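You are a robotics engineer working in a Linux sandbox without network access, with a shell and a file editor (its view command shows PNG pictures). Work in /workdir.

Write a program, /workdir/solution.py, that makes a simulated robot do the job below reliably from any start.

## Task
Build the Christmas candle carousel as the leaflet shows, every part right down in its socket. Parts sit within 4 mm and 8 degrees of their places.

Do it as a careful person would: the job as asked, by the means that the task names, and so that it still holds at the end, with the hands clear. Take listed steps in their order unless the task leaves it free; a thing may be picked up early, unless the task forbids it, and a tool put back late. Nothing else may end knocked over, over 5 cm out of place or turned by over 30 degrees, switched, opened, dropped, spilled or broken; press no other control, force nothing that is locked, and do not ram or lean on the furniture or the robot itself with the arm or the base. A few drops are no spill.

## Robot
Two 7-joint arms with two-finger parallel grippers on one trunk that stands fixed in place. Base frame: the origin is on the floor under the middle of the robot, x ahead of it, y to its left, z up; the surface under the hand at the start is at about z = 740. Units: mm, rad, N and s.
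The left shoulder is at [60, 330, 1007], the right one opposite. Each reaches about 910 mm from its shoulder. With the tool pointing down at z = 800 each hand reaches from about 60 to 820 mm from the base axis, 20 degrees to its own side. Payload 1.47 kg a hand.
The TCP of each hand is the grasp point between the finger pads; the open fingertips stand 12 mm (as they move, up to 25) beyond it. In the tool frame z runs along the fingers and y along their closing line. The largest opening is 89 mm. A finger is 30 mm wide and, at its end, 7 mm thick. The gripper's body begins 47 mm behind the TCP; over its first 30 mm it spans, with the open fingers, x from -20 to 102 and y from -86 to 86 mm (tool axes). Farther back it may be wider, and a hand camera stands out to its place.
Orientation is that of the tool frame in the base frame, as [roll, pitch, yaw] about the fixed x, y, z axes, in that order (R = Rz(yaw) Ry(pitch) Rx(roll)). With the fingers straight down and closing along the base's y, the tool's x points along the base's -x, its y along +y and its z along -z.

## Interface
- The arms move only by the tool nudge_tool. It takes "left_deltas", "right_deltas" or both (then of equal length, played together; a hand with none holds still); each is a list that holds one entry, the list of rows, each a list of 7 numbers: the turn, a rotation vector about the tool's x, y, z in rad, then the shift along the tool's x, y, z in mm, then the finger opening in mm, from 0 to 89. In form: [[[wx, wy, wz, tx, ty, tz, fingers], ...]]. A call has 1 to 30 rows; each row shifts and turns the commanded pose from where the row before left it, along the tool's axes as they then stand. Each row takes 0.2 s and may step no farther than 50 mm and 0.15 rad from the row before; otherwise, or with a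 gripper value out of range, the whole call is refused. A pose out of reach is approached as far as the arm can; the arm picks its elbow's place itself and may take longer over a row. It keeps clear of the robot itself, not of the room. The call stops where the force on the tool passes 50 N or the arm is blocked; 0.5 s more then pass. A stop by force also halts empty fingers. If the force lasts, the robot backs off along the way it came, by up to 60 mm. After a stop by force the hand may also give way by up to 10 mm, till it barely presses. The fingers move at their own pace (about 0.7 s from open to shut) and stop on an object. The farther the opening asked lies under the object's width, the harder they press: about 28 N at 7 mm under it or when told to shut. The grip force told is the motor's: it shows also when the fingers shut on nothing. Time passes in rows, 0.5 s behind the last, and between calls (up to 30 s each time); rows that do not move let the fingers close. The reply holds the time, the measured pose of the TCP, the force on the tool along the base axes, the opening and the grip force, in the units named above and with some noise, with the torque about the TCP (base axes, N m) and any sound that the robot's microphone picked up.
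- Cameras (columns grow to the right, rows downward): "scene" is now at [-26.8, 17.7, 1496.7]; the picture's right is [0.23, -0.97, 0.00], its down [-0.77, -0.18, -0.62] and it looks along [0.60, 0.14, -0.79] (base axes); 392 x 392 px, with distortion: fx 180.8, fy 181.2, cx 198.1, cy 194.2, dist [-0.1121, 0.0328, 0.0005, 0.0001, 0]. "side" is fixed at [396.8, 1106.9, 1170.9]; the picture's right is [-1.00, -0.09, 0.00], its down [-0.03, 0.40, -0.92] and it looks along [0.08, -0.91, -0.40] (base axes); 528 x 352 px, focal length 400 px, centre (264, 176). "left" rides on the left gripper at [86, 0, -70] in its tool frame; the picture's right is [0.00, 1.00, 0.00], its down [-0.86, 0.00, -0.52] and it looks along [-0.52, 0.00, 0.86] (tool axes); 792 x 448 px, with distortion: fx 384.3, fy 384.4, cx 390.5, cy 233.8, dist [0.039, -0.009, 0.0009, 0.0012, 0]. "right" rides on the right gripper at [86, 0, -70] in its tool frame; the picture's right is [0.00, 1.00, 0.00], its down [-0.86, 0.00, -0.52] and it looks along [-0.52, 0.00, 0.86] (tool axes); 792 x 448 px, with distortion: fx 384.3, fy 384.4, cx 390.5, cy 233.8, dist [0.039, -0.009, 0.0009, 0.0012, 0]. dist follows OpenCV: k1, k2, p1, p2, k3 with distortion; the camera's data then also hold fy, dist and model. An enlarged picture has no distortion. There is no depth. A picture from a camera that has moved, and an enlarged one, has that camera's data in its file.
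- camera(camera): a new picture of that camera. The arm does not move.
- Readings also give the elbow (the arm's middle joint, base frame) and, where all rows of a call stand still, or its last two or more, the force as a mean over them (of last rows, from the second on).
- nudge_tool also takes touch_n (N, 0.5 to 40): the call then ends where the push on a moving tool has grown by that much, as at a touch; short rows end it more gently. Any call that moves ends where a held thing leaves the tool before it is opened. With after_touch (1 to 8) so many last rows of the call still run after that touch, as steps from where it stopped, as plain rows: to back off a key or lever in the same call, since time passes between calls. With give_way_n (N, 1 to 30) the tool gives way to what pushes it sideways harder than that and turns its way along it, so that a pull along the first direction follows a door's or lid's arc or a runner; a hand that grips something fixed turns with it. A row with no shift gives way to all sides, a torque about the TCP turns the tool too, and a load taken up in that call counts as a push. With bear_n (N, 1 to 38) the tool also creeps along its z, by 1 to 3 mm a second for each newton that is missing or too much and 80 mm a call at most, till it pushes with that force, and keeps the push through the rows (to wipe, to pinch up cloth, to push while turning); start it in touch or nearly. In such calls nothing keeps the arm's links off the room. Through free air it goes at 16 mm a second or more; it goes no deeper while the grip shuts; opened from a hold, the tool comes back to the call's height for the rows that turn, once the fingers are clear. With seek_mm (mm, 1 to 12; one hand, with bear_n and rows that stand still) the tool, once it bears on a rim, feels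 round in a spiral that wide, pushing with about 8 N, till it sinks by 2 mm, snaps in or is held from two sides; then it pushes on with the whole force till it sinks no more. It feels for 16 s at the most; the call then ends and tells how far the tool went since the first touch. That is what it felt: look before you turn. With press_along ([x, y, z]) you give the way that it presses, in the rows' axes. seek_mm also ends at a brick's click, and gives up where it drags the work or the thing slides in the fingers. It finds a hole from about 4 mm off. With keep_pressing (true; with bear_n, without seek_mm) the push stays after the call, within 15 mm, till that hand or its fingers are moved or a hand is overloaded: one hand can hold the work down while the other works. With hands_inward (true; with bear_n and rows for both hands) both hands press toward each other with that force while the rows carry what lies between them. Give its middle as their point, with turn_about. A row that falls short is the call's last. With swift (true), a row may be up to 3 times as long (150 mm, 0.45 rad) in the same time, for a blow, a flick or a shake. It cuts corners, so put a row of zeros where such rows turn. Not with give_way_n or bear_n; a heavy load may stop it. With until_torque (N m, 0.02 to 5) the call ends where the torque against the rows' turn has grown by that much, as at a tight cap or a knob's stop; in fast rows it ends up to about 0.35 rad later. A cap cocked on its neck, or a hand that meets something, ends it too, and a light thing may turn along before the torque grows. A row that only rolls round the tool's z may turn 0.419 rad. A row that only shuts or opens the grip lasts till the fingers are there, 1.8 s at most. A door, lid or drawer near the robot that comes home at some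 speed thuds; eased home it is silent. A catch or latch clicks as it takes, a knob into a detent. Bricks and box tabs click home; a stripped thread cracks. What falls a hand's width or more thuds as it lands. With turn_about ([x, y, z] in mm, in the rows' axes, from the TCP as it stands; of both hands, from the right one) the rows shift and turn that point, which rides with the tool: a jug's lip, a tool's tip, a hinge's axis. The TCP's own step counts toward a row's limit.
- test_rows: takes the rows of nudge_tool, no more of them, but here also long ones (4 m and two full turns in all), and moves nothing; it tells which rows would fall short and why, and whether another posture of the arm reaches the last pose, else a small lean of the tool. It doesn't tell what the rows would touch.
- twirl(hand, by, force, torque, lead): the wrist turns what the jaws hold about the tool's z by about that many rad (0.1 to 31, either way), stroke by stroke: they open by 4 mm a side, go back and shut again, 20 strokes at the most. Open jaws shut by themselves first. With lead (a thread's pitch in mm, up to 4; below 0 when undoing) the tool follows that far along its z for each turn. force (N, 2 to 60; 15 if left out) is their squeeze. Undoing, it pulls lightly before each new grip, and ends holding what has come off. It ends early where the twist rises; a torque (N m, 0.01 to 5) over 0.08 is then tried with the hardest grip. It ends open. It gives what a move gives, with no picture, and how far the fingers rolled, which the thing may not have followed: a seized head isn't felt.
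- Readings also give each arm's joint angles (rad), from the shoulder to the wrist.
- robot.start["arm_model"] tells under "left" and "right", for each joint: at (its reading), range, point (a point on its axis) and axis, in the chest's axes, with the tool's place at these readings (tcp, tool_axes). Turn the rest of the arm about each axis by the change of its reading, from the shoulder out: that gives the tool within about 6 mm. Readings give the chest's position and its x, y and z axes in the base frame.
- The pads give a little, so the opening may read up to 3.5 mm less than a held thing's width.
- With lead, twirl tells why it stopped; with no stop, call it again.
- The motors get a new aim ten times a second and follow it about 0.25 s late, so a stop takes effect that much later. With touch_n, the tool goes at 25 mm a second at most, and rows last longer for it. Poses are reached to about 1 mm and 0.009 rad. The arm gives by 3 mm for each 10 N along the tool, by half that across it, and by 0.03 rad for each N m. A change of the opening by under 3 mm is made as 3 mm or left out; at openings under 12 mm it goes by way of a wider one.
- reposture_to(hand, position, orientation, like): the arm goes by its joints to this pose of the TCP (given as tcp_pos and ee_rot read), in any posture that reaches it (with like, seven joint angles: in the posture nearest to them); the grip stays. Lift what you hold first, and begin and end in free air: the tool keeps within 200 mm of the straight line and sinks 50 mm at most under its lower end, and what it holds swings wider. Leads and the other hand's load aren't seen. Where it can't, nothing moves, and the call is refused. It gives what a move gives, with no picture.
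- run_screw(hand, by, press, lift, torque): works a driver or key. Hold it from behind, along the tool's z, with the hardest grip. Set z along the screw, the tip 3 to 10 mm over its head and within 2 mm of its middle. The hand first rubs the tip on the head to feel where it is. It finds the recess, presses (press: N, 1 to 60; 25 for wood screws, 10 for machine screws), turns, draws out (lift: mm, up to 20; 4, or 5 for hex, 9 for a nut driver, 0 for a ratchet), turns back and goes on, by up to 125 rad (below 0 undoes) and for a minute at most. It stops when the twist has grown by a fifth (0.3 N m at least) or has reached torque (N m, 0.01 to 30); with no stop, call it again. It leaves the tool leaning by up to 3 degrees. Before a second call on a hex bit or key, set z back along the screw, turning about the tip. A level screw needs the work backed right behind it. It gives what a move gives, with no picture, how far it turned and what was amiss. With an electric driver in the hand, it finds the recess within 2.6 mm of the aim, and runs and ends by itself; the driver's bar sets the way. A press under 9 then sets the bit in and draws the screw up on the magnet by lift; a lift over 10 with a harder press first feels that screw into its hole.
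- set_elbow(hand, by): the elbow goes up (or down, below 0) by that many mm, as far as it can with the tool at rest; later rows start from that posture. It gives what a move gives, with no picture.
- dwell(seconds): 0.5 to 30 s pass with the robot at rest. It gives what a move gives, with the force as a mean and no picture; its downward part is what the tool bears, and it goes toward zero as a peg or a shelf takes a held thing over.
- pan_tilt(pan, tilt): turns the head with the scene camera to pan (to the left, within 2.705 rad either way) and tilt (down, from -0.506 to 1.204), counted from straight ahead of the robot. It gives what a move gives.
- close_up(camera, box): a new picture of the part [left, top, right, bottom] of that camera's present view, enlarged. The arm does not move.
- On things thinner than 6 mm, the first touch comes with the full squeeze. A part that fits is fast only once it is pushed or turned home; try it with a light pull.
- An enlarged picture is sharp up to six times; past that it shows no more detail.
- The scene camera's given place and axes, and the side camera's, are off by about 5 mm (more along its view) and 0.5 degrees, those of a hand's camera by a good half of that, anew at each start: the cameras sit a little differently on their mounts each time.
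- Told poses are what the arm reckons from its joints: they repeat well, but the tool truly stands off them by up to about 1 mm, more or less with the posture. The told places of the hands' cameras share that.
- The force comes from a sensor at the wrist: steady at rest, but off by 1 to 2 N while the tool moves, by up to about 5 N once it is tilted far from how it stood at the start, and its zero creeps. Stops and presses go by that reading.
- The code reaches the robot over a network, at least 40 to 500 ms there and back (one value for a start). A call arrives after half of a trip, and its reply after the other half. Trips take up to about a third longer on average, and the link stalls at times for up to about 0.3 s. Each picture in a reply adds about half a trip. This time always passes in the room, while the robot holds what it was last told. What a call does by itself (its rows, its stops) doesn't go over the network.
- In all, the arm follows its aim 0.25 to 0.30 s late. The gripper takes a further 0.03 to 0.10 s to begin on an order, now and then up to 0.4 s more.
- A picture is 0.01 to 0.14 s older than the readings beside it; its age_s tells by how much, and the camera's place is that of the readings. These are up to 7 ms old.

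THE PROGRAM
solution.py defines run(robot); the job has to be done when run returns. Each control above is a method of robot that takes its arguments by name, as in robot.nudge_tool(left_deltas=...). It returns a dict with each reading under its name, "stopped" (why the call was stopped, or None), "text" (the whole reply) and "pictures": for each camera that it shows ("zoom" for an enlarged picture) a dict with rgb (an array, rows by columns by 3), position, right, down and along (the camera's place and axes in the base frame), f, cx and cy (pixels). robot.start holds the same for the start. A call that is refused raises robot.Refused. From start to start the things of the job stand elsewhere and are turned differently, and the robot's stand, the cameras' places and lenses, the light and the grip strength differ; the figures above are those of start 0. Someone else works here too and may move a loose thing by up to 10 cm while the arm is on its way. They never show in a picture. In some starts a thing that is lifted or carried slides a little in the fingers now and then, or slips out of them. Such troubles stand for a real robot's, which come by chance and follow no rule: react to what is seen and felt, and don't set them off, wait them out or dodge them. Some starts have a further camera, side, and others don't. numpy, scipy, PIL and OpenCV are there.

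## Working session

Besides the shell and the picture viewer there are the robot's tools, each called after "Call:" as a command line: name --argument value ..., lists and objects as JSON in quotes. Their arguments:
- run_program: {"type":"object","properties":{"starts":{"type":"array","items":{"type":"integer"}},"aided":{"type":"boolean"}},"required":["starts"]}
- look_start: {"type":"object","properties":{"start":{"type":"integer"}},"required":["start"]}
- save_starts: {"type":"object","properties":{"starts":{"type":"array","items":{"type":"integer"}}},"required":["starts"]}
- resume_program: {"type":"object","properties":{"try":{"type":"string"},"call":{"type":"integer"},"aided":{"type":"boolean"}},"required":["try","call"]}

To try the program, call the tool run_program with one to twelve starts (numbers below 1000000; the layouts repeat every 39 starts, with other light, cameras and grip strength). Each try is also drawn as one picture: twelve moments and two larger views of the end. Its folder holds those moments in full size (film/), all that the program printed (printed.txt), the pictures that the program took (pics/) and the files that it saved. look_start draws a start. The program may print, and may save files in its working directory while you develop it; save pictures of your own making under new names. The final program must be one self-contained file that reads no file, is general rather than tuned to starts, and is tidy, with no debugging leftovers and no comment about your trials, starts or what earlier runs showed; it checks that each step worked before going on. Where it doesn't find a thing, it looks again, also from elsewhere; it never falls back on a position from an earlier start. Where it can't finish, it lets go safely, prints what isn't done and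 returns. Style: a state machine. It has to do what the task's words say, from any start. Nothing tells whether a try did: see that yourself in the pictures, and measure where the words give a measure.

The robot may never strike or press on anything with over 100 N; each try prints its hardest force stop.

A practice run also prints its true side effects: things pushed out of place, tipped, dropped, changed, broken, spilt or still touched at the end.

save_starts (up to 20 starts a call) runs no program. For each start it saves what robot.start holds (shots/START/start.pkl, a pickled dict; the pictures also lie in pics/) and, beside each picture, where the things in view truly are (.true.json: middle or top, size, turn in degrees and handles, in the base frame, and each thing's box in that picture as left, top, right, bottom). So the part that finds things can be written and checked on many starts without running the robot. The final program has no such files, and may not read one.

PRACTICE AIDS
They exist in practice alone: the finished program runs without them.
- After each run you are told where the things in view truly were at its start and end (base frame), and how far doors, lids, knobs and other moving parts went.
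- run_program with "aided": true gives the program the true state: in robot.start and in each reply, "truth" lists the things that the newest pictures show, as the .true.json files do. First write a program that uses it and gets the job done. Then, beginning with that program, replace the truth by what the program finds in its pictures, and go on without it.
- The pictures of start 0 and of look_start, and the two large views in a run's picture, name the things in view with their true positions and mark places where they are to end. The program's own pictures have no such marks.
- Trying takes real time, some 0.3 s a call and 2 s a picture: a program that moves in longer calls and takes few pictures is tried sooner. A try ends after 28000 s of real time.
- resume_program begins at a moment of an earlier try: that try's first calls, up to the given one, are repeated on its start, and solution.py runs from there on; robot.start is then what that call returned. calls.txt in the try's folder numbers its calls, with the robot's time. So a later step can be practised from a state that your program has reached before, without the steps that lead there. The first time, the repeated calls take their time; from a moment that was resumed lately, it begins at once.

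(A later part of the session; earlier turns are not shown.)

```bash
cd /workdir && cat src/f_plan.py
```

```text
# ---------------------------------------------------------------- keeping clear

# The gripper's palm, body, plug, camera bracket and camera, on the side of positive y.
HAND_BOXES = [((-20, 20), (0, 52), (-75, -47)), ((-38, 38), (0, 54), (-150, -75)), ((-56, -30), (0, 18), (-123, -81)),
              ((38, 90), (0, 9), (-125, -88)), ((74, 114), (0, 24), (-102, -64))]
FAR = 30.0
TALLEST = 260.0


def hand_boxes(gap):
    return np.array(finger_boxes(gap)[:5] + HAND_BOXES, np.float32)


def hand_corners(gap):
    corners = np.array([corner for box in hand_boxes(gap) for corner in itertools.product(*box)])
    return np.vstack([corners, corners * [1, -1, 1]])


def carried(poses, points):
    """The points as they lie at each of the poses."""
    return points @ poses[:, :3, :3].transpose(0, 2, 1) + poses[:, None, :3, 3]


def within(points, low, high):
    return np.logical_and.reduce([(points[:, d] > low[d]) & (points[:, d] < high[d]) for d in range(3)])


def hand_distance(poses, gap, cloud):
    """How near the hand comes to a cloud of points at each pose, up to FAR."""
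    boxes, corners = hand_boxes(gap), carried(poses, hand_corners(gap))
    low, high = boxes[..., 0], boxes[..., 1]
    cloud = cloud[within(cloud, corners.min((0, 1)) - FAR, corners.max((0, 1)) + FAR)]
    out = np.full(len(poses), FAR)
    for k, pose in enumerate(poses):
        local = ((cloud - pose[:3, 3]) @ pose[:3, :3]).astype(np.float32)
        local[:, 1] = np.abs(local[:, 1])
        local = local[within(local, low.min(0) - FAR, high.max(0) + FAR)]
        if len(local):
            squares = sum(np.maximum(np.maximum(low[:, d, None] - local[:, d], local[:, d] - high[:, d, None]), 0) ** 2
                          for d in range(3))
            out[k] = min(FAR, np.sqrt(squares.min()))
    return out


def arm_spheres(kinematics, q):
    """Centres and radii of spheres that enclose the arm and its hand; the first two are at the shoulder."""
    R, p, points, axes = kinematics.forward(q)
    shoulder, elbow, wrist = points[:, 1], points[:, 3], points[:, 5]
    forearm = axes[:, 4] * np.sign(np.sum(axes[:, 4] * (wrist - elbow), 1))[:, None]
    spheres = [(shoulder, 100), (shoulder - 150 * Z, 80), ((shoulder + elbow) / 2, 95), (elbow, 100)]
    spheres += [(wrist - d * forearm, 58) for d in (0, 60, 120, 180, 240)]
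    spheres += [(wrist + d * axes[:, 5], 50) for d in (-45, 45)]
    spheres += [(p - d * R[:, :, 2], 46) for d in (175, 225, 265)]
    spheres += [(p + R @ at, radius) for at, radius in (((0, 0, -90), 90), ((90, 0, -85), 40), ((0, 0, -10), 60))]
    return np.stack([centre for centre, _ in spheres], 1), np.array([radius for _, radius in spheres])


class Obstacles:
    """What one arm has to keep clear of: the things on the table, the table, walls behind it and the other arm."""

    def __init__(self, scene, arm, *without):
        self.arm = arm
        self.cloud = scene.cloud(*without)
        self.level = TABLE_Z if scene.things else TABLE_Z + TALLEST
        self.tree = cKDTree(self.cloud)
        across = np.array([-np.inf, np.inf]) if scene.table is None else scene.table[:, 1]
        self.walls = (across.min() - 100, across.max() + 100)
        other = arm.other
        centres, self.other_radii = arm_spheres(other.kinematics, np.array([other.joints if other.parked is None
                                                                           else other.parked]))
        self.other = centres[0]

    def room(self, q):
        """The room round the arm's links in each posture."""
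        centres, radii = arm_spheres(self.arm.kinematics, q)
        apart = np.linalg.norm(centres[:, :, None] - self.other, axis=3) - radii[:, None] - self.other_radii
        own = np.linalg.norm(centres[:, 9:, None] - centres[:, None, :2], axis=3) - radii[9:, None] - radii[:2]
        walls = np.minimum(centres[..., 1] - self.walls[0], self.walls[1] - centres[..., 1]) - radii
        links = centres[:, 2:-3]
        things = np.minimum(self.tree.query(links, distance_upper_bound=100 + FAR)[0], links[..., 2] - self.level)
        return np.minimum.reduce([apart.min((1, 2)) - 20, own.min((1, 2)), walls.min(1), (things - radii[2:-3]).min(1)])

    def hand(self, poses, gap):
        return hand_distance(poses, gap, self.cloud)

    def load(self, poses, points):
        """The room round points that ride with the tool."""
        world = carried(poses, points)
        return np.minimum(self.tree.query(world, distance_upper_bound=FAR)[0], world[..., 2] - TABLE_Z).min(1)


def height_over_table(poses, gap):
    return carried(poses, hand_corners(gap))[..., 2].min(1) - TABLE_Z


# ---------------------------------------------------------------- ways through the air

class Way:
    """Plans a way from one posture to another, as low and short as is safe, on straight lines of the joints."""

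    def __init__(self, obstacles, start, goal, gap, load=None):
        self.obstacles, self.kinematics, self.gap, self.load = obstacles, obstacles.arm.kinematics, gap, load
        self.ends = np.array([start, goal])
        self.probes = np.array([(0, 0, 25), (110, 0, -70)] + ([] if load is None else [load[load[:, 2].argmax()]]))
        self.end_room, self.end_trace = self.room(self.ends), self.trace(self.ends)
        self.margin = 22

    def trace(self, q):
        return carried(self.kinematics.poses(q), self.probes)

    def room(self, q):
        obstacles, poses = self.obstacles, self.kinematics.poses(q)
        amounts = [obstacles.room(q), obstacles.hand(poses, self.gap),
                   height_over_table(poses, self.gap) + TABLE_Z - obstacles.level]
        if self.load is not None:
            amounts.append(obstacles.load(poses, self.load))
        return np.minimum.reduce(amounts)

    def is_free(self, a, b):
        """Whether the way keeps its margin; near the ends it may be as tight as they are."""
        length = np.linalg.norm(np.diff(self.trace(np.linspace(a, b, 9)), axis=0), axis=2).sum(0).max()
        q = np.linspace(a, b, int(length / 12) + 3)
        for part in (q[2::5], q):
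            away = np.linalg.norm(self.trace(part)[:, None] - self.end_trace, axis=3).max(2)
            needed = np.min(np.minimum(0.75 * self.end_room, self.end_room) - 0.5 + away * self.margin / 180, axis=1)
            if np.any(self.room(part) < np.minimum(needed, self.margin)):
                return False
        return True

    def moved(self, q, shifts):
        """The postures that the arm freely gets to from this one by shifting the tool, each with its shift."""
        pose = self.kinematics.poses(q[None])[0]
        found, reached = self.kinematics.solve([shifted(pose, by) for by in shifts], np.tile(q, (len(shifts), 1)))
        return [(found[k], shifts[k]) for k in np.nonzero(reached)[0] if self.is_free(q, found[k])]

    def exits(self, q):
        pose = self.kinematics.poses(q[None])[0]
        inward = unit((self.kinematics.shoulder - pose[:3, 3]) * [1, 1, 0])
        shifts = [up * Z + side for up in (0, 45, 90, 140, 200, 270, 340) if pose[2, 3] + up < 1200 or up == 0
                  for side in (0 * Z, -70 * pose[:3, 2], 60 * inward, 150 * inward)]
        return [(q, 0 * Z)] + self.moved(q, shifts[1:])

    def over(self):
        """A way up from the start, across, and down to the goal."""
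        start, goal = self.ends
        if self.is_free(start, goal):
            return [goal]
        pairs = sorted(itertools.product(self.exits(start), self.exits(goal)),
                       key=lambda pair: np.hypot(norm(pair[0][1]), norm(pair[1][1])))
        return next(([a, b, goal] for (a, _), (b, _) in pairs[:200] if self.is_free(a, b)), None)

    def around(self):
        """A way that is felt out from both ends in random steps, for a hand that is hemmed in."""
        random = np.random.default_rng(0)
        trees = [[[q]] for q in self.ends]
        for k in range(160):
            tree = trees[k % 2]
            path = tree[random.integers(len(tree))]
            tree += [path + [q] for q, _ in self.moved(path[-1], random.normal((0, 0, 40), 55, (2, 3)))]
            out, back = (max(paths[-4:], key=lambda path: self.trace(path[-1][None])[0, 0, 2]) for paths in trees)
            if self.is_free(out[-1], back[-1]):
                return out[1:] + back[::-1]
        return None

    def plan(self):
        """The postures to go through, or None."""
        if self.end_room[1] < 0:
            return None
        way = self.over()
        self.margin = 10
        return way or self.over() or self.around()


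# ---------------------------------------------------------------- grips

class Grip:
    """Where the tool stands in a part's axes, how wide the part is there, and how poor a hold that is."""

    def __init__(self, pose, width, opening, cost):
        self.pose, self.width, self.opening, self.cost = pose, width, opening, cost


# For each kind: the points to pinch, the camera's azimuths there, the widest that the pads may meet,
# and how much wider the fingers open.
PINCHES = {
    BASE: ([(0, 0, 34)], [0], 16.5, 14),
    TURNTABLE: ([(0, 0, z) for z in (167, 130, 90)], [0], 5, 16),
    TREE: ([(0, 0, z) for z in (15, 22, 28)], [0], 27.5, 10),
    POST: ([(0, 0, z) for z in (113, 67)], [0], 16.5, 12),
    CROSS: ([(*(33 * heading(PI / 4))[:2], 6)], [PI / 4, -3 * PI / 4], 16.5, 12),
    CANDLE: ([(0, 0, z) for z in (56, 45)], [0], 14.5, 11),
    HUB: ([(0, 0, 10)], [0], 56.5, 14),
    VANE: ([(x, 0, 6) for x in (11, 6)], [PI, 0], 8.2, 8)}
LIFT = 45.0
LEANS = (-75, -60, -45, -30, -20, -10, 0, 10, 20, 30, 45, 60, 75, 90)


@functools.lru_cache(maxsize=None)
def grips_of(kind):
    """The sound grips on a kind of part, best first."""
    pinches, azimuths, widest, extra = PINCHES[kind]
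    points = kind.mesh.surface(2 if kind is BASE else 1)[0]
    coarse = kind.mesh.surface(3)[0]
    found = []
    for pinch, azimuth, lean, depth in itertools.product(pinches, azimuths, LEANS, (17, 12, 8, 5, 3, 1.5, 0, -3)):
        R = tool_axes(azimuth, np.radians(lean))
        tip = fingertip(widest) - 1.6
        pose = frame(pinch - R[:, 2] * (tip - depth), R)
        x, y, z = apply(inv(pose), points).T
        inset = np.minimum.reduce([14.3 - np.abs(x), tip - z, z - tip + 35])
        between = (inset > 0) & (np.abs(y) < widest / 2 + extra / 2)
        width = 2 * np.abs(y[between]).max(initial=0)
        touch = between & (np.abs(y) > width / 2 - 0.3)
        nearby = (inset > -2) & (np.abs(y) < widest / 2 + extra / 2)
        if (0.8 * widest < width < widest and inset[touch].max() > 2.5 and 2 * np.abs(y[nearby]).max() < width + 0.4
                and hand_distance(pose[None], width + extra, coarse)[0] > 3.4):
            cost = 4 / inset[touch].max() + 8 / (np.hypot(np.ptp(x[touch]), np.ptp(z[touch])) + 3)
            cost += (lean / 40) ** 2 + 0.3 * pinches.index(pinch) + (kind is VANE) * 1.5 * azimuths.index(azimuth)
            found.append(Grip(pose, width, width + extra, cost))
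    kept = []
    for grip in sorted(found, key=lambda grip: grip.cost):
        if all(np.abs((grip.pose - other.pose) * [20, 20, 20, 1]).max() > 1.4 for other in kept):
            kept.append(grip)
    return kept


def makeshift_grips(kind):
    """Grips that do for a short carry: a vane's neck may also be pinched by its edges."""
    grips = list(grips_of(kind))
    for grip, roll in itertools.product(grips_of(kind), np.radians([-15, 15, 30, 45]) if kind is VANE else ()):
        width = 7.9 * np.cos(roll) + 11.65 * abs(np.sin(roll))
        grips.append(Grip(turned(grip.pose, X * roll, 6 * Z), width, width + 8, grip.cost + 1 + 2 * abs(roll)))
    return sorted(grips, key=lambda grip: grip.cost)


def equivalents(kind, pose):
    """The poses that a hand cannot tell from this one."""
    if kind is VANE:
        return [pose]
    if kind is CROSS:
        return [pose @ flat(0, 0, 0, k * PI / 2) for k in range(4)]
    if pose[2, 2] < 0.99:
        pose = pose @ flat(0, 0, 0, bearing_of(pose[2, :3]))
    flips = [np.eye(4), frame((0, 0, 134), rot(Y * PI))] if kind is POST and abs(pose[2, 2]) < 0.9 else [np.eye(4)]
    return [pose @ flip @ flat(0, 0, 0, k * PI / 12) for flip in flips for k in range(24)]


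def upward(tool):
    """The direction in the plane between the fingers that is nearest to straight up."""
    across = tool[..., :3, 1]
    return unit(Z - across * across[..., 2:])


class Stance:
    """A tool pose at a part, and the pose and posture from which the hand comes down to it.

    index tells which of the part's poses it is for.
    """

    def __init__(self, index, part, tool, hover, posture, cost):
        self.index, self.part, self.tool, self.hover, self.posture, self.cost = index, part, tool, hover, posture, cost


def stances(obstacles, parts, grip, rise, penalties=0.0, margin=2.5, best_only=True):
    """The ways to have this grip on a part in these poses, coming from rise mm above, best first."""
    arm = obstacles.arm
    kinematics = arm.kinematics
    tools = np.array(parts) @ grip.pose
    low = np.minimum(height_over_table(tools, grip.width), height_over_table(tools, grip.opening))
    wrist = np.linalg.norm(tools[:, :3, 3] - 247 * tools[:, :3, 2] - kinematics.shoulder, axis=1)
    k = np.nonzero((low > margin / 2) & (wrist < 740 - 2 * margin) & (tools[:, 2, 2] < -0.15))[0]
    if len(k):
        k = k[obstacles.hand(tools[k], grip.opening) > margin]
    if len(k) == 0:
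        return []
    hovers = tools[k].copy()
    hovers[:, :3, 3] += rise * upward(hovers)
    q, reached = kinematics.solve(tools[k])
    above, reached_above = kinematics.solve(hovers, q, rounds=10)
    mishaps = sum(np.abs((tools - pose) * [60, 60, 60, 1]).max((1, 2)) < 20 for pose in arm.mishaps)
    cost = np.maximum(kinematics.strain(q), kinematics.strain(above))
    cost += (1.5 / np.maximum(low, 1) + 3 * mishaps + penalties)[k]
    found = []
    for j in sorted(np.nonzero(reached & reached_above)[0], key=lambda j: cost[j]):
        if best_only and found and cost[j] + 0.2 > found[0].cost:
            break
        line = np.linspace(tools[k[j]], hovers[j], int(rise / 12) + 2)
        room = min(obstacles.hand(line, grip.opening).min(), obstacles.room(np.array([q[j], above[j]])).min())
        if room > margin:
            found.append(Stance(k[j], parts[k[j]], tools[k[j]], hovers[j], above[j], cost[j] + 8 / room - 8 / FAR))
            found.sort(key=lambda stance: stance.cost)
    return found


class Transfer:
    def __init__(self, thing, arm, grip, pick, place):
        self.thing, self.arm, self.grip, self.pick, self.place = thing, arm, grip, pick, place
        self.cost = grip.cost + pick.cost + place.cost


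def plan_transfer(scene, arms, thing, grips, goals, rise, penalties=0.0):
    """The best way for one hand to take a thing and put it in one of the goal poses, or None."""
    best = None
    sources = equivalents(thing.kind, thing.pose)
    obstacles = {arm: Obstacles(scene, arm, thing) for arm in arms}
    for grip, arm in itertools.product(grips, arms):
        if best and best.cost < 1.5 * grip.cost + 0.5 * (best.cost - best.grip.cost) - 0.5 * best.grip.cost:
            break
        for pick in stances(obstacles[arm], sources, grip, LIFT)[:1]:
            for place in stances(obstacles[arm], goals, grip, rise, penalties)[:1]:
                best = min(filter(None, [best, Transfer(thing, arm, grip, pick, place)]), key=lambda t: t.cost)
    return best


def free_spots(scene, thing, radius):
    """A grid of places on the table, and the room round a circle of this radius at each."""
    low, high = scene.table.min(0), scene.table.max(0)
    grid = np.array(list(itertools.product(np.arange(low[0], high[0], 12), np.arange(low[1], high[1], 12))))
    room = cKDTree(scene.cloud(thing)[:, :2]).query(grid)[0]
    return grid, np.minimum(room, [scene.on_table(spot) + 15 for spot in grid]) - radius


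def distances(arms, spots):
    return [np.linalg.norm(spots - arm.kinematics.shoulder[:2], axis=1) for arm in arms]


def table_poses(scene, arms, thing, rest):
    """Free poses just over the table for a thing that rests so, twelve turns at each place."""
    middle = apply(rest, thing.kind.mesh.middle) * [1, 1, 0]
    grid, room = free_spots(scene, thing, np.linalg.norm((apply(rest, thing.kind.mesh.V) - middle)[:, :2], axis=1).max())
    far = distances(arms, grid)
    merit = np.minimum(room, 45) - 0.25 * sum(np.maximum(0, d - 560) + np.maximum(0, 420 - d) for d in far)
    merit[room < 8] = -np.inf
    spots = []
    while len(spots) < 6 and merit.max() > -np.inf:
        spots.append(grid[merit.argmax()])
        merit[np.linalg.norm(grid - spots[-1], axis=1) < 90] = -np.inf
    return [flat(*spot, TABLE_Z, k * PI / 6) @ frame(-middle) @ rest for spot in spots for k in range(12)]


def plan_relay(scene, arms, thing, goals, rise):
    """Free poses on the table from which a hand could go on to the goals, and the cost of going on."""
    kind = thing.kind
    rest = kind.rests[0][0]
    poses = table_poses(scene, arms, thing, rest)
    costs = np.full(len(poses), np.inf)
    for arm in arms if poses else ():
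        obstacles, useful = Obstacles(scene, arm, thing), 0
        for grip in grips_of(kind):
            for place in stances(obstacles, goals, grip, rise)[:1]:
                picks = stances(obstacles, poses, grip, LIFT, best_only=False)
                useful += bool(picks)
                for pick in picks:
                    costs[pick.index] = min(costs[pick.index], grip.cost + pick.cost + place.cost)
            if useful == 3:
                break
    if kind.period == 0 and rest[2, 2] > 0.999 or kind in (HUB, TURNTABLE):
        costs = np.repeat(costs.reshape(-1, 12).min(1), 12)
    return [shifted(pose, 2 * Z) for pose, cost in zip(poses, costs) if cost < np.inf], costs[costs < np.inf]


def better_base_poses(scene, arms):
    """Poses of the base that both hands would reach clearly better than where it stands, or none."""
    base = scene.one(BASE)
    grid, room = free_spots(scene, base, 100)
    spots = np.vstack([base.pose[:2, 3], grid[room > 12]])
    left, right = distances(arms, spots)
    cost = np.maximum(0, np.minimum(left, right) - 550) / 20 + np.maximum(0, left - 570) / 25
    cost += np.clip((right - 600) / 30, 0, 2.5) + np.maximum(0, 450 - np.minimum(left, right)) / 20
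    cost[1:] += 2 + 25 / room[room > 12] + np.linalg.norm(spots[1:] - spots[0], axis=1) / 150
    best = cost.argmin()
    if best == 0:
        return []
    nearer = arms[int(right[best] < left[best])].kinematics.shoulder
    return [flat(*spots[best], TABLE_Z, bearing_of(spots[best] - nearer[:2]) + PI / 4 + k * PI / 2) for k in range(4)]
```

```bash
cd /workdir && cat src/g_work.py src/h_job.py
```

```text
# ---------------------------------------------------------------- moving and looking

PARKING = {'left': (330, 420, 1130), 'right': (330, -420, 1130)}
# Where each hand's camera looks over the table from: x, y, azimuth and downward pitch in degrees.
OUTLOOKS = {
    'left': [(430, 470, 0, 90), (720, 450, 0, 90), (560, 480, 100, 80), (580, 170, -90, 90), (560, 170, 0, 70)],
    'right': [(430, -330, 0, 90), (740, -300, 0, 90), (560, -380, -100, 80), (600, -60, 90, 90), (560, -60, 0, 70)]}
JOINT_STRIDE = (0.8, 0.8, 0.8, 0.8, 1.0, 1.0, 2.2)
IN_HAND = (0.02, 0.03, 0.02, 1.0, 0.5, 1.5)
SLID = (0.03, 0.1, 0.03, 1.5, 0.5, 5.0)


def glide(arm, *poses, **options):
    """A move that has to arrive."""
    stopped = arm.move(*poses, **options)
    if not stopped and 1.5 < arm.off(poses[-1])[0] < 15:
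        arm.aim = frame(arm.pose[:3, 3], arm.aim[:3, :3])
        stopped = arm.move(poses[-1])
    if stopped or arm.off(poses[-1])[0] > 4:
        raise Trouble(f'the {arm.side} hand did not arrive: {stopped or "out of reach"}')


def travel(scene, arm, pose, posture, opening=None):
    """Takes a hand through the air to a pose, once the other arm is out of the way."""
    if arm.other.parked is not None:
        park(scene, arm.other)
    load = apply(arm.hold, arm.held.kind.mesh.surface(6)[0]) if arm.held else None
    way = Way(Obstacles(scene, arm, arm.held), arm.joints, posture, max(arm.gap, opening or 0), load).plan()
    if way is None:
        raise NoWay(f'there is no free way for the {arm.side} hand')
    if opening and abs(opening - arm.opening) > 1:
        arm.grip(opening, still=1)
    for a, b in zip([arm.joints] + way, way):
        count = int(np.ceil(np.max(np.abs(b - a) / JOINT_STRIDE) - 0.001))
        for q in np.linspace(a, b, count + 1)[1:]:
            stride(arm, pose if np.allclose(q, posture) else arm.kinematics.poses(q[None])[0], q)
    if arm.off(pose)[0] > 2.5:
        glide(arm, pose)
    note('   travel', arm.side, len(way), np.abs(arm.joints - posture).max().round(2), np.round(arm.off(pose), 3))  # DBG


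def stride(arm, pose, posture):
    """One stretch of a way: by the joints, or else by the tool along the same track."""
    try:
        stopped = arm.reposture(pose, posture)
    except arm.robot.Refused as e:  # DBG
        note('   refused', str(e)[:200])  # DBG
        glide(arm, *arm.kinematics.poses(np.linspace(arm.joints, posture, 12))[1:-1], pose)  # DBG
    except arm.robot.Refused:
        glide(arm, *arm.kinematics.poses(np.linspace(arm.joints, posture, 12))[1:-1], pose)
    else:
        np.abs(arm.joints - posture).max() > 0.15 and note('   posture', (arm.joints - posture).round(2))  # DBG
        if stopped:
            raise Trouble(f'the {arm.side} hand was stopped: {stopped}')


def park(scene, arm):
    """Takes an arm out of the other's way, and leaves it with its elbow up."""
    pose = frame(PARKING[arm.side], tool_axes(0))
    if arm.off(pose)[0] > 10 or arm.parked is None:
        travel(scene, arm, pose, arm.kinematics.solve([pose])[0][0], None if arm.held else 14)
        arm.parked = arm.joints


def look_over_table(scene, arms, variant):
    """Views from high over the table; each variant looks from other places."""
    views = []
    aside = min(variant, 1) * 70 * heading(2.4 * variant)
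    for arm in arms:
        for x, y, azimuth, pitch in OUTLOOKS[arm.side]:
            R = tool_axes(np.radians(azimuth) + 0.6 * np.sin(2 * variant), np.radians(pitch - 59))
            pose = frame((x, y, 1180) + aside - R @ arm.mount[:3, 3], R)
            postures, reached = arm.kinematics.solve([pose])
            try:
                if reached[0]:
                    travel(scene, arm, pose, postures[0], None if arm.held else 14)
                    views.append(arm.photo(load=[arm.held.body] if arm.held else []))
                    arm.camera.note_green(views[-1].rgb)
            except NoWay:
                continue
    return views


def calibrate(scene, views):
    """Corrects the cameras by the large things in the first views, and finds the table."""
    chart = Chart(views)
    landmarks = [(kind.mesh, chart.matches(kind.mesh, *kind.rests[0], kind.period, 1)[0][1])
                 for kind in (BASE, CROSS, HUB, VANE_RACK)]
    adjust_cameras(landmarks, views)
    scene.table = Chart(views).table()


def check_surroundings(scene, view, *known):
    """Raises Trouble if the view shows that a thing is no longer where it was."""
    for thing in scene.things:
        if thing not in known and not thing.holder and thing.kind is not LEAFLET:
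            alike, amount = likeness(*thing.body, [view], scene.bodies(thing))
            amount > 0.03 and alike < 0.7 and note('   around', thing, round(alike, 2), round(amount, 2))  # DBG
            if amount > 0.12 and alike < 0.25:
                raise Trouble(f'the {thing} has been moved')


def look_closely(scene, arm, thing):
    """A view of a thing under the hand, and a second from a step back if the fingers may hide some of it."""
    views = [arm.photo()]
    if thing.kind is VANE or thing.pose[2, 2] < 0.95:
        back = shifted(arm.aim, 50 * unit(np.cross(arm.aim[:3, 1], Z)))
        (posture,), (reached,) = arm.kinematics.solve([back], [arm.joints])
        way = Way(Obstacles(scene, arm), arm.joints, posture, arm.gap)
        if reached and way.end_room[1] > 12 and way.is_free(*way.ends):
            glide(arm, back)
            views.append(arm.photo())
    return views


def find_again(scene, thing, views, reach):
    """Measures a thing in close views, or raises Trouble if it is not there."""
    others = scene.bodies(thing)
    if reach > 3:
        fit, alike = locate(thing.kind, thing.pose, views, others, thing.spread, reach, thing.pivot)
    else:
        fit = fit_pose(*thing.body, views, thing.spread, reach, others, thing.pivot)
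        alike = likeness(thing.kind.mesh, fit.pose, views, others)[0]
    note('   found', thing, (fit.pose - thing.pose)[:3, 3].round(2), np.degrees(rotvec(fit.pose[:3, :3] @ thing.pose[:3, :3].T)).round(1), 'z', fit.pose[2, 3].round(2), round(fit.share, 2), round(alike, 2), fit.points)  # DBG
    if min(fit.share, alike) < (0.4 if thing.holder or thing.kind is BASE else 0.6):
        raise Trouble(f'the {thing} is not where it was')
    scene.move(thing, fit.pose)


def fit_hold(view, mesh, hold, others):
    """Finds a held part in the picture, even after it has slid down or swung between the fingers."""
    across = view.tool[:3, 1]
    level = unit(np.cross(across, Z))
    axes = np.transpose([level, across, np.cross(level, across)])
    pinch, expected = apply(inv(hold), (0, 0, 15)), view.tool @ hold
    fit = fit_pose(mesh, expected, [view], IN_HAND, 1.5, others, pinch, axes=axes)
    if fit.crosswise > 0.75:
        return fit
    starts = [turned(expected, across * a, apply(expected, pinch)) for a in np.arange(-0.4, 0.41, 0.1)]
    starts = [slide_to_edges(view, mesh, pose, (0, 0, 0, 1, 1, 5), 12, others) for pose in starts]
    fits = [fit_pose(mesh, pose, [view], SLID, 3, others, pinch, axes=axes) for pose in starts]

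    def merit(fit):
        return fit.crosswise + fit.share - 0.01 * np.linalg.norm(apply(fit.pose, mesh.V) - apply(expected, mesh.V), axis=1).mean()

    slid = max(fits, key=merit)
    note('   slid?', round(fit.share, 2), round(fit.crosswise, 2), round(slid.share, 2), round(slid.crosswise, 2), (apply(slid.pose, pinch) - apply(fit.pose, pinch)).round(1))  # DBG
    return slid if merit(slid) > merit(fit) + 0.2 else fit


def measure_hold(scene, arm):
    thing = arm.held
    view = arm.photo(thing.points())
    fit = fit_hold(view, thing.kind.mesh, arm.hold, scene.bodies(thing))
    hold = inv(view.tool) @ fit.pose
    note('   hold', (hold - arm.hold)[:3, 3].round(2), np.degrees(rotvec(hold[:3, :3] @ arm.hold[:3, :3].T)).round(1), round(fit.share, 2), round(fit.crosswise, 2), round(likeness(thing.kind.mesh, fit.pose, [view], scene.bodies(thing))[0], 2), fit.points)  # DBG
    if fit.share < 0.4:
        raise Trouble(f'the {thing.kind.name} is not to be seen in the hand')
    arm.hold, thing.pose = hold, fit.pose


# ---------------------------------------------------------------- drawing parts out and fitting them in

def draw_from_rack(arm, rack, empty):
    """Leans the part toward the rack's middle as it is drawn, or the rack may jam on it and come along."""
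    start, foot = arm.aim, arm.held.pose[:3, 3]
    offset = apply(inv(rack.pose), foot)
    inward = rack.pose[:3, :3] @ (-np.sign(offset) * (np.abs(offset) > 8) * [1, 1, 0])
    pivot = np.r_[foot[:2], TABLE_Z + 14]
    for lean in (0.02, 0.04, 0.06, 0.0):
        leaning = turned(start, lean * np.cross(Z, inward), pivot)
        glide(arm, leaning, shifted(leaning, 19 * Z), step=3)
        weight = arm.weight() - empty
        note('   drawn', lean, round(weight, 2))  # DBG
        if weight < (0.55 if rack.kind is VANE_RACK else 0.8):
            return
        arm.move(leaning, start, step=3, touch_n=4)
    arm.held = None
    raise Trouble(f'the {rack.kind.name} comes along')


def line_up(scene, arm, holder, seat, depth, by_sight):
    """Brings the held part's tip just over the mouth of a seat, given in the holder's axes."""
    thing = arm.held
    tip, tolerance = (-depth * Z, 0.3) if thing.kind is VANE else (0 * Z, 0.4)
    over = seat @ frame((depth + 3) * Z)
    for _ in range(3):
        arm.settle(nearest_fit(thing.kind, holder.pose @ over, thing.pose) @ inv(arm.hold), apply(arm.hold, tip), tolerance)
        if not by_sight:
            return
        find_again(scene, holder, [arm.photo(holder.points())], 1.5)
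        miss = apply(inv(holder.pose @ over) @ thing.pose, tip) - tip
        note('   miss', miss.round(2))  # DBG
        if norm(miss[:2]) < 1.5 * tolerance:
            return


def enter(scene, arm, holder, seat, depth, bottom=True):
    """Lowers the held part into a seat, down to its bottom if it has one; on the rim it feels for the hole."""
    thing = arm.held

    def height():
        return (inv(holder.pose @ seat) @ thing.pose)[2, 3]

    for attempt in range(3):
        line_up(scene, arm, holder, seat, depth, bottom)
        axis = (holder.pose @ seat)[:3, 2]
        stopped = arm.shift(-axis * (height() + 4 * bottom), step=1.5, touch_n=4)
        note('   in', attempt, (inv(holder.pose @ seat) @ thing.pose)[:3, 3].round(2), arm.force, stopped)  # DBG
        if height() > 1.5:
            stopped = arm.shift(-axis * (height() + 6 * bottom), step=1.2, touch_n=9)
            note('   press', (inv(holder.pose @ seat) @ thing.pose)[:3, 3].round(2), arm.force, stopped)  # DBG
        if height() > 3 and bottom:
            arm.photo()  # DBG
            stopped = arm.seek(-axis, 10, 4)
            note('   seek', (inv(holder.pose @ seat) @ thing.pose)[:3, 3].round(2), arm.force, stopped)  # DBG
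        if height() < 3:
            return
        arm.shift(axis * (depth + 20 - height()), step=5)
        measure_hold(scene, arm)
        find_again(scene, holder, [arm.photo()], 8)
    raise Trouble(f'the {thing.kind.name} does not find its seat')


def thread_cross(scene, arm):
    """Threads the cross on the shaft, which leans in its bearing, and brings it over the posts."""
    base, turntable, seats = scene.one(BASE), scene.one(TURNTABLE), SEATS[CROSS]
    hover, views = arm.aim, []
    for side in (-30, 30):
        glide(arm, hover @ frame(side * Y))
        views.append(arm.photo())
    find_again(scene, turntable, views, 8)
    square_with_base = bearing_of((inv(turntable.pose) @ base.pose)[:3, 0])
    enter(scene, arm, turntable, flat(0, 0, SHAFT_TOP - 15, square_with_base), 15, bottom=False)
    over = nearest_fit(CROSS, base.pose @ seats.poses[0] @ frame((seats.depth + 8) * Z), arm.held.pose)
    stopped = arm.move(over @ inv(arm.hold), step=4, touch_n=6)
    note('   centre', arm.force, stopped)  # DBG
    scene.move(turntable, turned(turntable.pose, swing(turntable.pose[:3, 2], Z), turntable.pose[:3, 3]))


# ---------------------------------------------------------------- the job

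class State(enum.Enum):
    START = enum.auto()
    SURVEY = enum.auto()
    CHOOSE = enum.auto()
    PICK = enum.auto()
    CARRY = enum.auto()
    INSERT = enum.auto()
    SET_DOWN = enum.auto()
    RELEASE = enum.auto()
    RECOVER = enum.auto()
    INSPECT = enum.auto()
    GIVE_UP = enum.auto()
    REPORT = enum.auto()
    DONE = enum.auto()


def hover_height(kind):
    """How far over its seat a part is brought before it is lined up; the cross has the shaft to clear."""
    return 80.0 if kind is CROSS else SEATS[kind].depth + 25.0


class Job:
    """The state machine: each state is a method that returns the next state."""

    PATIENCE = 9
    GOOD_ENOUGH = 7.0

    def __init__(self, robot):
        readings = dict(robot.start)
        self.refused = robot.Refused
        self.arms = [Arm(robot, side, readings) for side in PARKING]
        self.arms[0].other, self.arms[1].other = self.arms[::-1]
        self.scene = Scene()
        self.plan = None
        self.relay = False
        self.seat = None
        self.built = 0
        self.setbacks = 0
        self.carries = 0

    def step(self, state):
        try:
            return getattr(self, state.name.lower())()
        except (Trouble, self.refused) as trouble:
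            print(f'{state.name}: {trouble}')
            self.setbacks += 1
            if state in (State.PICK, State.CARRY, State.INSERT, State.SET_DOWN):
                self.plan.arm.mishaps.append((self.plan.pick if state is State.PICK else self.plan.place).tool)
            if state is State.GIVE_UP:
                return State.REPORT
            if self.setbacks >= self.PATIENCE:
                return State.GIVE_UP
            if isinstance(trouble, NoWay) and state in (State.PICK, State.CARRY, State.SET_DOWN):
                return State.CHOOSE if state is State.PICK else state
            return State.RECOVER

    def start(self):
        for arm in self.arms:
            glide(arm, shifted(arm.pose, Z * max(0, 1080 - arm.pose[2, 3])))
        for arm in self.arms:
            park(self.scene, arm)
        return State.SURVEY

    def look_again(self):
        scene = self.scene
        views = look_over_table(scene, self.arms, max(0, self.setbacks - 1))
        if len(views) < 4:
            raise Trouble('the table cannot be looked over')
        if scene.table is None:
            calibrate(scene, views)
        scene.review(views, *[arm.held for arm in self.arms])
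        scene.search(views)
        note('   scene', *[f'{t}{"*" if t.holder else ""};' for t in scene.things])  # DBG

    def survey(self):
        self.look_again()
        lacking = [kind.name for kind in self.scene.missing() if kind is BASE or kind in SEATS]
        if BASE.name in lacking or lacking and self.setbacks < 2:
            raise Trouble(f'not found: {", ".join(lacking)}')
        if any(arm.held for arm in self.arms):
            return State.SET_DOWN if self.relay or self.carries > 1 else State.CARRY
        return State.CHOOSE

    def goals(self, kind):
        """The poses to which a part of this kind may go next, and the number of each one's seat."""
        seats = self.scene.free_seats(kind)
        if not seats:
            raise Trouble(f'there is no seat for a {kind.name}')
        if kind is not VANE:
            shoulders = np.array([arm.kinematics.shoulder for arm in self.arms])
            k = max(seats, key=lambda k: np.linalg.norm(seats[k][:3, 3] - shoulders, axis=1).min())
            seats = {k: seats[k]}
        return zip(*[(pose, k) for k, seat in seats.items() for pose in equivalents(kind, seat)])

    def transfers(self, kind):
        """The moves that would bring the next step on, each with whether it ends on the table."""
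        scene, arms = self.scene, self.arms
        base = scene.one(BASE)
        if not scene.riders(base):
            for pose in better_base_poses(scene, arms)[:1]:
                yield plan_transfer(scene, arms, base, grips_of(BASE), equivalents(BASE, pose), LIFT), True
        goals, _ = self.goals(kind)
        for thing in scene.loose(kind):
            yield plan_transfer(scene, arms, thing, grips_of(kind), goals, hover_height(kind)), False
        for thing in scene.loose(kind):
            poses, costs = plan_relay(scene, arms, thing, goals, hover_height(kind))
            if poses:
                yield plan_transfer(scene, arms, thing, makeshift_grips(kind), poses, LIFT, costs), True

    def choose(self):
        wanting = self.scene.wanting()
        built = sum(kind.count - wanting.get(kind, 0) for kind in SEATS)
        if built > self.built:
            self.built, self.setbacks = built, 0
            for arm in self.arms:
                arm.mishaps = []
        if not wanting:
            return State.INSPECT
        kind, options = next(iter(wanting)), []
        for plan, relay in self.transfers(kind):
            if plan:
                options.append((plan, relay))
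                if plan.cost < self.GOOD_ENOUGH:
                    break
        if not options:
            raise Trouble(f'no hand can take a {kind.name} to its seat')
        self.plan, self.relay = min(options, key=lambda option: option[0].cost)
        return State.PICK

    def pick(self):
        scene, plan = self.scene, self.plan
        arm, thing, grip = plan.arm, plan.thing, plan.grip
        note('   plan', thing, arm.side, 'relay' * self.relay, 'lean', round(np.degrees(np.arctan2(grip.pose[2, 0], -grip.pose[2, 2]))), 'cost', round(plan.cost, 1))  # DBG
        if thing.kind.period == 0:
            thing.pose = plan.pick.part
        travel(scene, arm, plan.pick.hover, plan.pick.posture, grip.opening)
        views = look_closely(scene, arm, thing)
        find_again(scene, thing, views, 8)
        check_surroundings(scene, views[0], thing)
        tool = nearest_fit(thing.kind, thing.pose, plan.pick.part) @ grip.pose
        up = upward(tool)
        arm.settle(shifted(tool, up * (LIFT - 6)), tolerance=0.5)
        stopped = arm.shift(up * (up @ (tool - arm.pose)[:3, 3]), step=5, touch_n=6)
        note('   down', (arm.pose - tool)[:3, 3].round(2), arm.force, stopped)  # DBG
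        if stopped and arm.off(tool)[0] > 2.5:
            raise Trouble(f'the fingers met something over the {thing}')
        rack, empty = scene.rack_of(thing), arm.weight()
        arm.grip(max(0.0, grip.width - 8), still=3)
        note('   grip', arm.gap, round(grip.width, 1), arm.reading('grasp_force'), arm.force)  # DBG
        if not -4 < arm.gap - grip.width < 2.5:
            raise Trouble(f'the fingers did not shut on the {thing}')
        error = inv(arm.pose) @ tool
        centred = frame(error[:3, 3] * [1, 0, 1], rot(Y * rotvec(error[:3, :3])))
        arm.held, arm.hold, arm.width = thing, centred @ inv(tool) @ thing.pose, arm.gap
        lifted = shifted(arm.aim, up * LIFT)
        if rack:
            draw_from_rack(arm, rack, empty)
        glide(arm, lifted, step=8)
        note('   lifted', arm.gap, arm.force, round(-empty - arm.force[2], 1))  # DBG
        measure_hold(scene, arm)
        self.carries = 0
        return State.SET_DOWN if self.relay else State.CARRY

    def place_for(self, poses, rise):
        """The best way to bring the held part to one of these poses as it sits in the fingers, or None."""
        arm, planned = self.plan.arm, self.plan.grip
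        grip = Grip(inv(arm.hold), planned.width, planned.opening, 0)
        found = stances(Obstacles(self.scene, arm, arm.held), poses, grip, rise, margin=0.6) if poses else []
        return next(iter(found), None)

    def carry(self):
        arm = self.plan.arm
        self.carries += 1
        goals, numbers = self.goals(arm.held.kind)
        place = self.place_for(goals, hover_height(arm.held.kind))
        if place is None:
            self.setbacks += 1
            return State.SET_DOWN
        self.plan.place, self.seat = place, numbers[place.index]
        travel(self.scene, arm, place.hover, place.posture)
        return State.INSERT

    def insert(self):
        scene, arm = self.scene, self.plan.arm
        thing, seats = arm.held, SEATS[arm.held.kind]
        holder = scene.one(seats.holder)
        measure_hold(scene, arm)
        view = arm.photo()
        find_again(scene, holder, [view], 8)
        check_surroundings(scene, view, thing, holder)
        if thing.kind is CROSS:
            thread_cross(scene, arm)
        enter(scene, arm, holder, seats.poses[self.seat], seats.depth)
        return State.RELEASE

    def resting_poses(self):
        """Lists of poses in which the held part may be left on the table, the most useful first."""
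        plan, kind = self.plan, self.plan.thing.kind
        if self.relay:
            yield [nearest_fit(kind, plan.place.part, plan.place.tool @ plan.arm.hold)]
        for rest in [rest for rest, _ in kind.rests] + [kind.resting(plan.thing.pose[:3, :3])]:
            for spin in equivalents(kind, rest) if kind.period == 0 and rest[2, 2] < 0.9 else [rest]:
                yield table_poses(self.scene, self.arms, plan.thing, spin)

    def set_down(self):
        scene, plan = self.scene, self.plan
        arm, thing = plan.arm, plan.thing
        place = next(filter(None, (self.place_for(poses, LIFT) for poses in self.resting_poses())), None)
        if place is None:
            raise Trouble(f'there is no place to set the {thing.kind.name} down')
        self.relay, plan.place = True, place
        travel(scene, arm, place.hover, place.posture)
        glide(arm, shifted(place.tool, 10 * Z))
        stopped = arm.move(shifted(place.tool, -5 * Z), step=2, touch_n=3)
        note('   down', (arm.pose - place.tool)[:3, 3].round(2), arm.force, stopped)  # DBG
        return State.RELEASE

    def release(self):
        scene, plan = self.scene, self.plan
        arm, thing = plan.arm, plan.thing
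        arm.held = None
        arm.grip(plan.grip.opening)
        rise = LIFT if self.relay else max(hover_height(thing.kind), 35)
        glide(arm, shifted(arm.aim, rise * upward(arm.aim)), step=10)
        if self.relay:
            find_again(scene, thing, look_closely(scene, arm, thing), 8)
            return State.CHOOSE
        view = arm.photo()
        thing.holder = scene.one(SEATS[thing.kind].holder)
        thing.pose = nearest_fit(thing.kind, thing.holder.pose @ SEATS[thing.kind].poses[self.seat], thing.pose)
        find_again(scene, thing.holder, [view], 6)
        find_again(scene, thing, [view], 6)
        scene.assign(thing)
        seat = scene.one(SEATS[thing.kind].holder).pose @ SEATS[thing.kind].poses[self.seat]  # DBG
        error = inv(nearest_fit(thing.kind, seat, thing.pose)) @ thing.pose  # DBG
        note('   seated', thing.kind.name, thing.seat, error[:3, 3].round(2), np.degrees(rotvec(error[:3, :3])).round(1))  # DBG
        if thing.seat is None:
            raise Trouble(f'the {thing} does not sit right')
        return State.CHOOSE

    def recover(self):
        """Frees the hand that was at work, keeping a part that it holds, before everything is looked at anew."""
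        for arm in self.arms:
            if arm.pose[2, 3] < 1040:
                arm.aim = arm.pose
                if not arm.held:
                    arm.grip(max(arm.gap, self.plan.grip.opening if self.plan else 0))
                arm.shift(LIFT * upward(arm.aim), step=8, touch_n=10)
        return State.SURVEY

    def inspect(self):
        self.look_again()
        if self.scene.wanting():
            self.setbacks += 1
            return State.CHOOSE if self.setbacks < self.PATIENCE and self.scene.one(BASE) else State.GIVE_UP
        for arm in self.arms:
            park(self.scene, arm)
        return State.REPORT

    def give_up(self):
        if any(arm.held for arm in self.arms):
            self.relay = False
            self.set_down()
            self.plan.arm.held = None
        self.recover()
        for arm in self.arms:
            park(self.scene, arm)
        return State.REPORT

    def report(self):
        wanting = ', '.join(f'{count} x {kind.name}' for kind, count in self.scene.wanting().items())
        print(f'Not done, still to be built in: {wanting}' if wanting else 'The carousel is built.')
        return State.DONE


def run(robot):
    job, state = Job(robot), State.START
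    while state is not State.DONE:
        checkpoint(job, state)  # DBG
        state = job.step(state)
```

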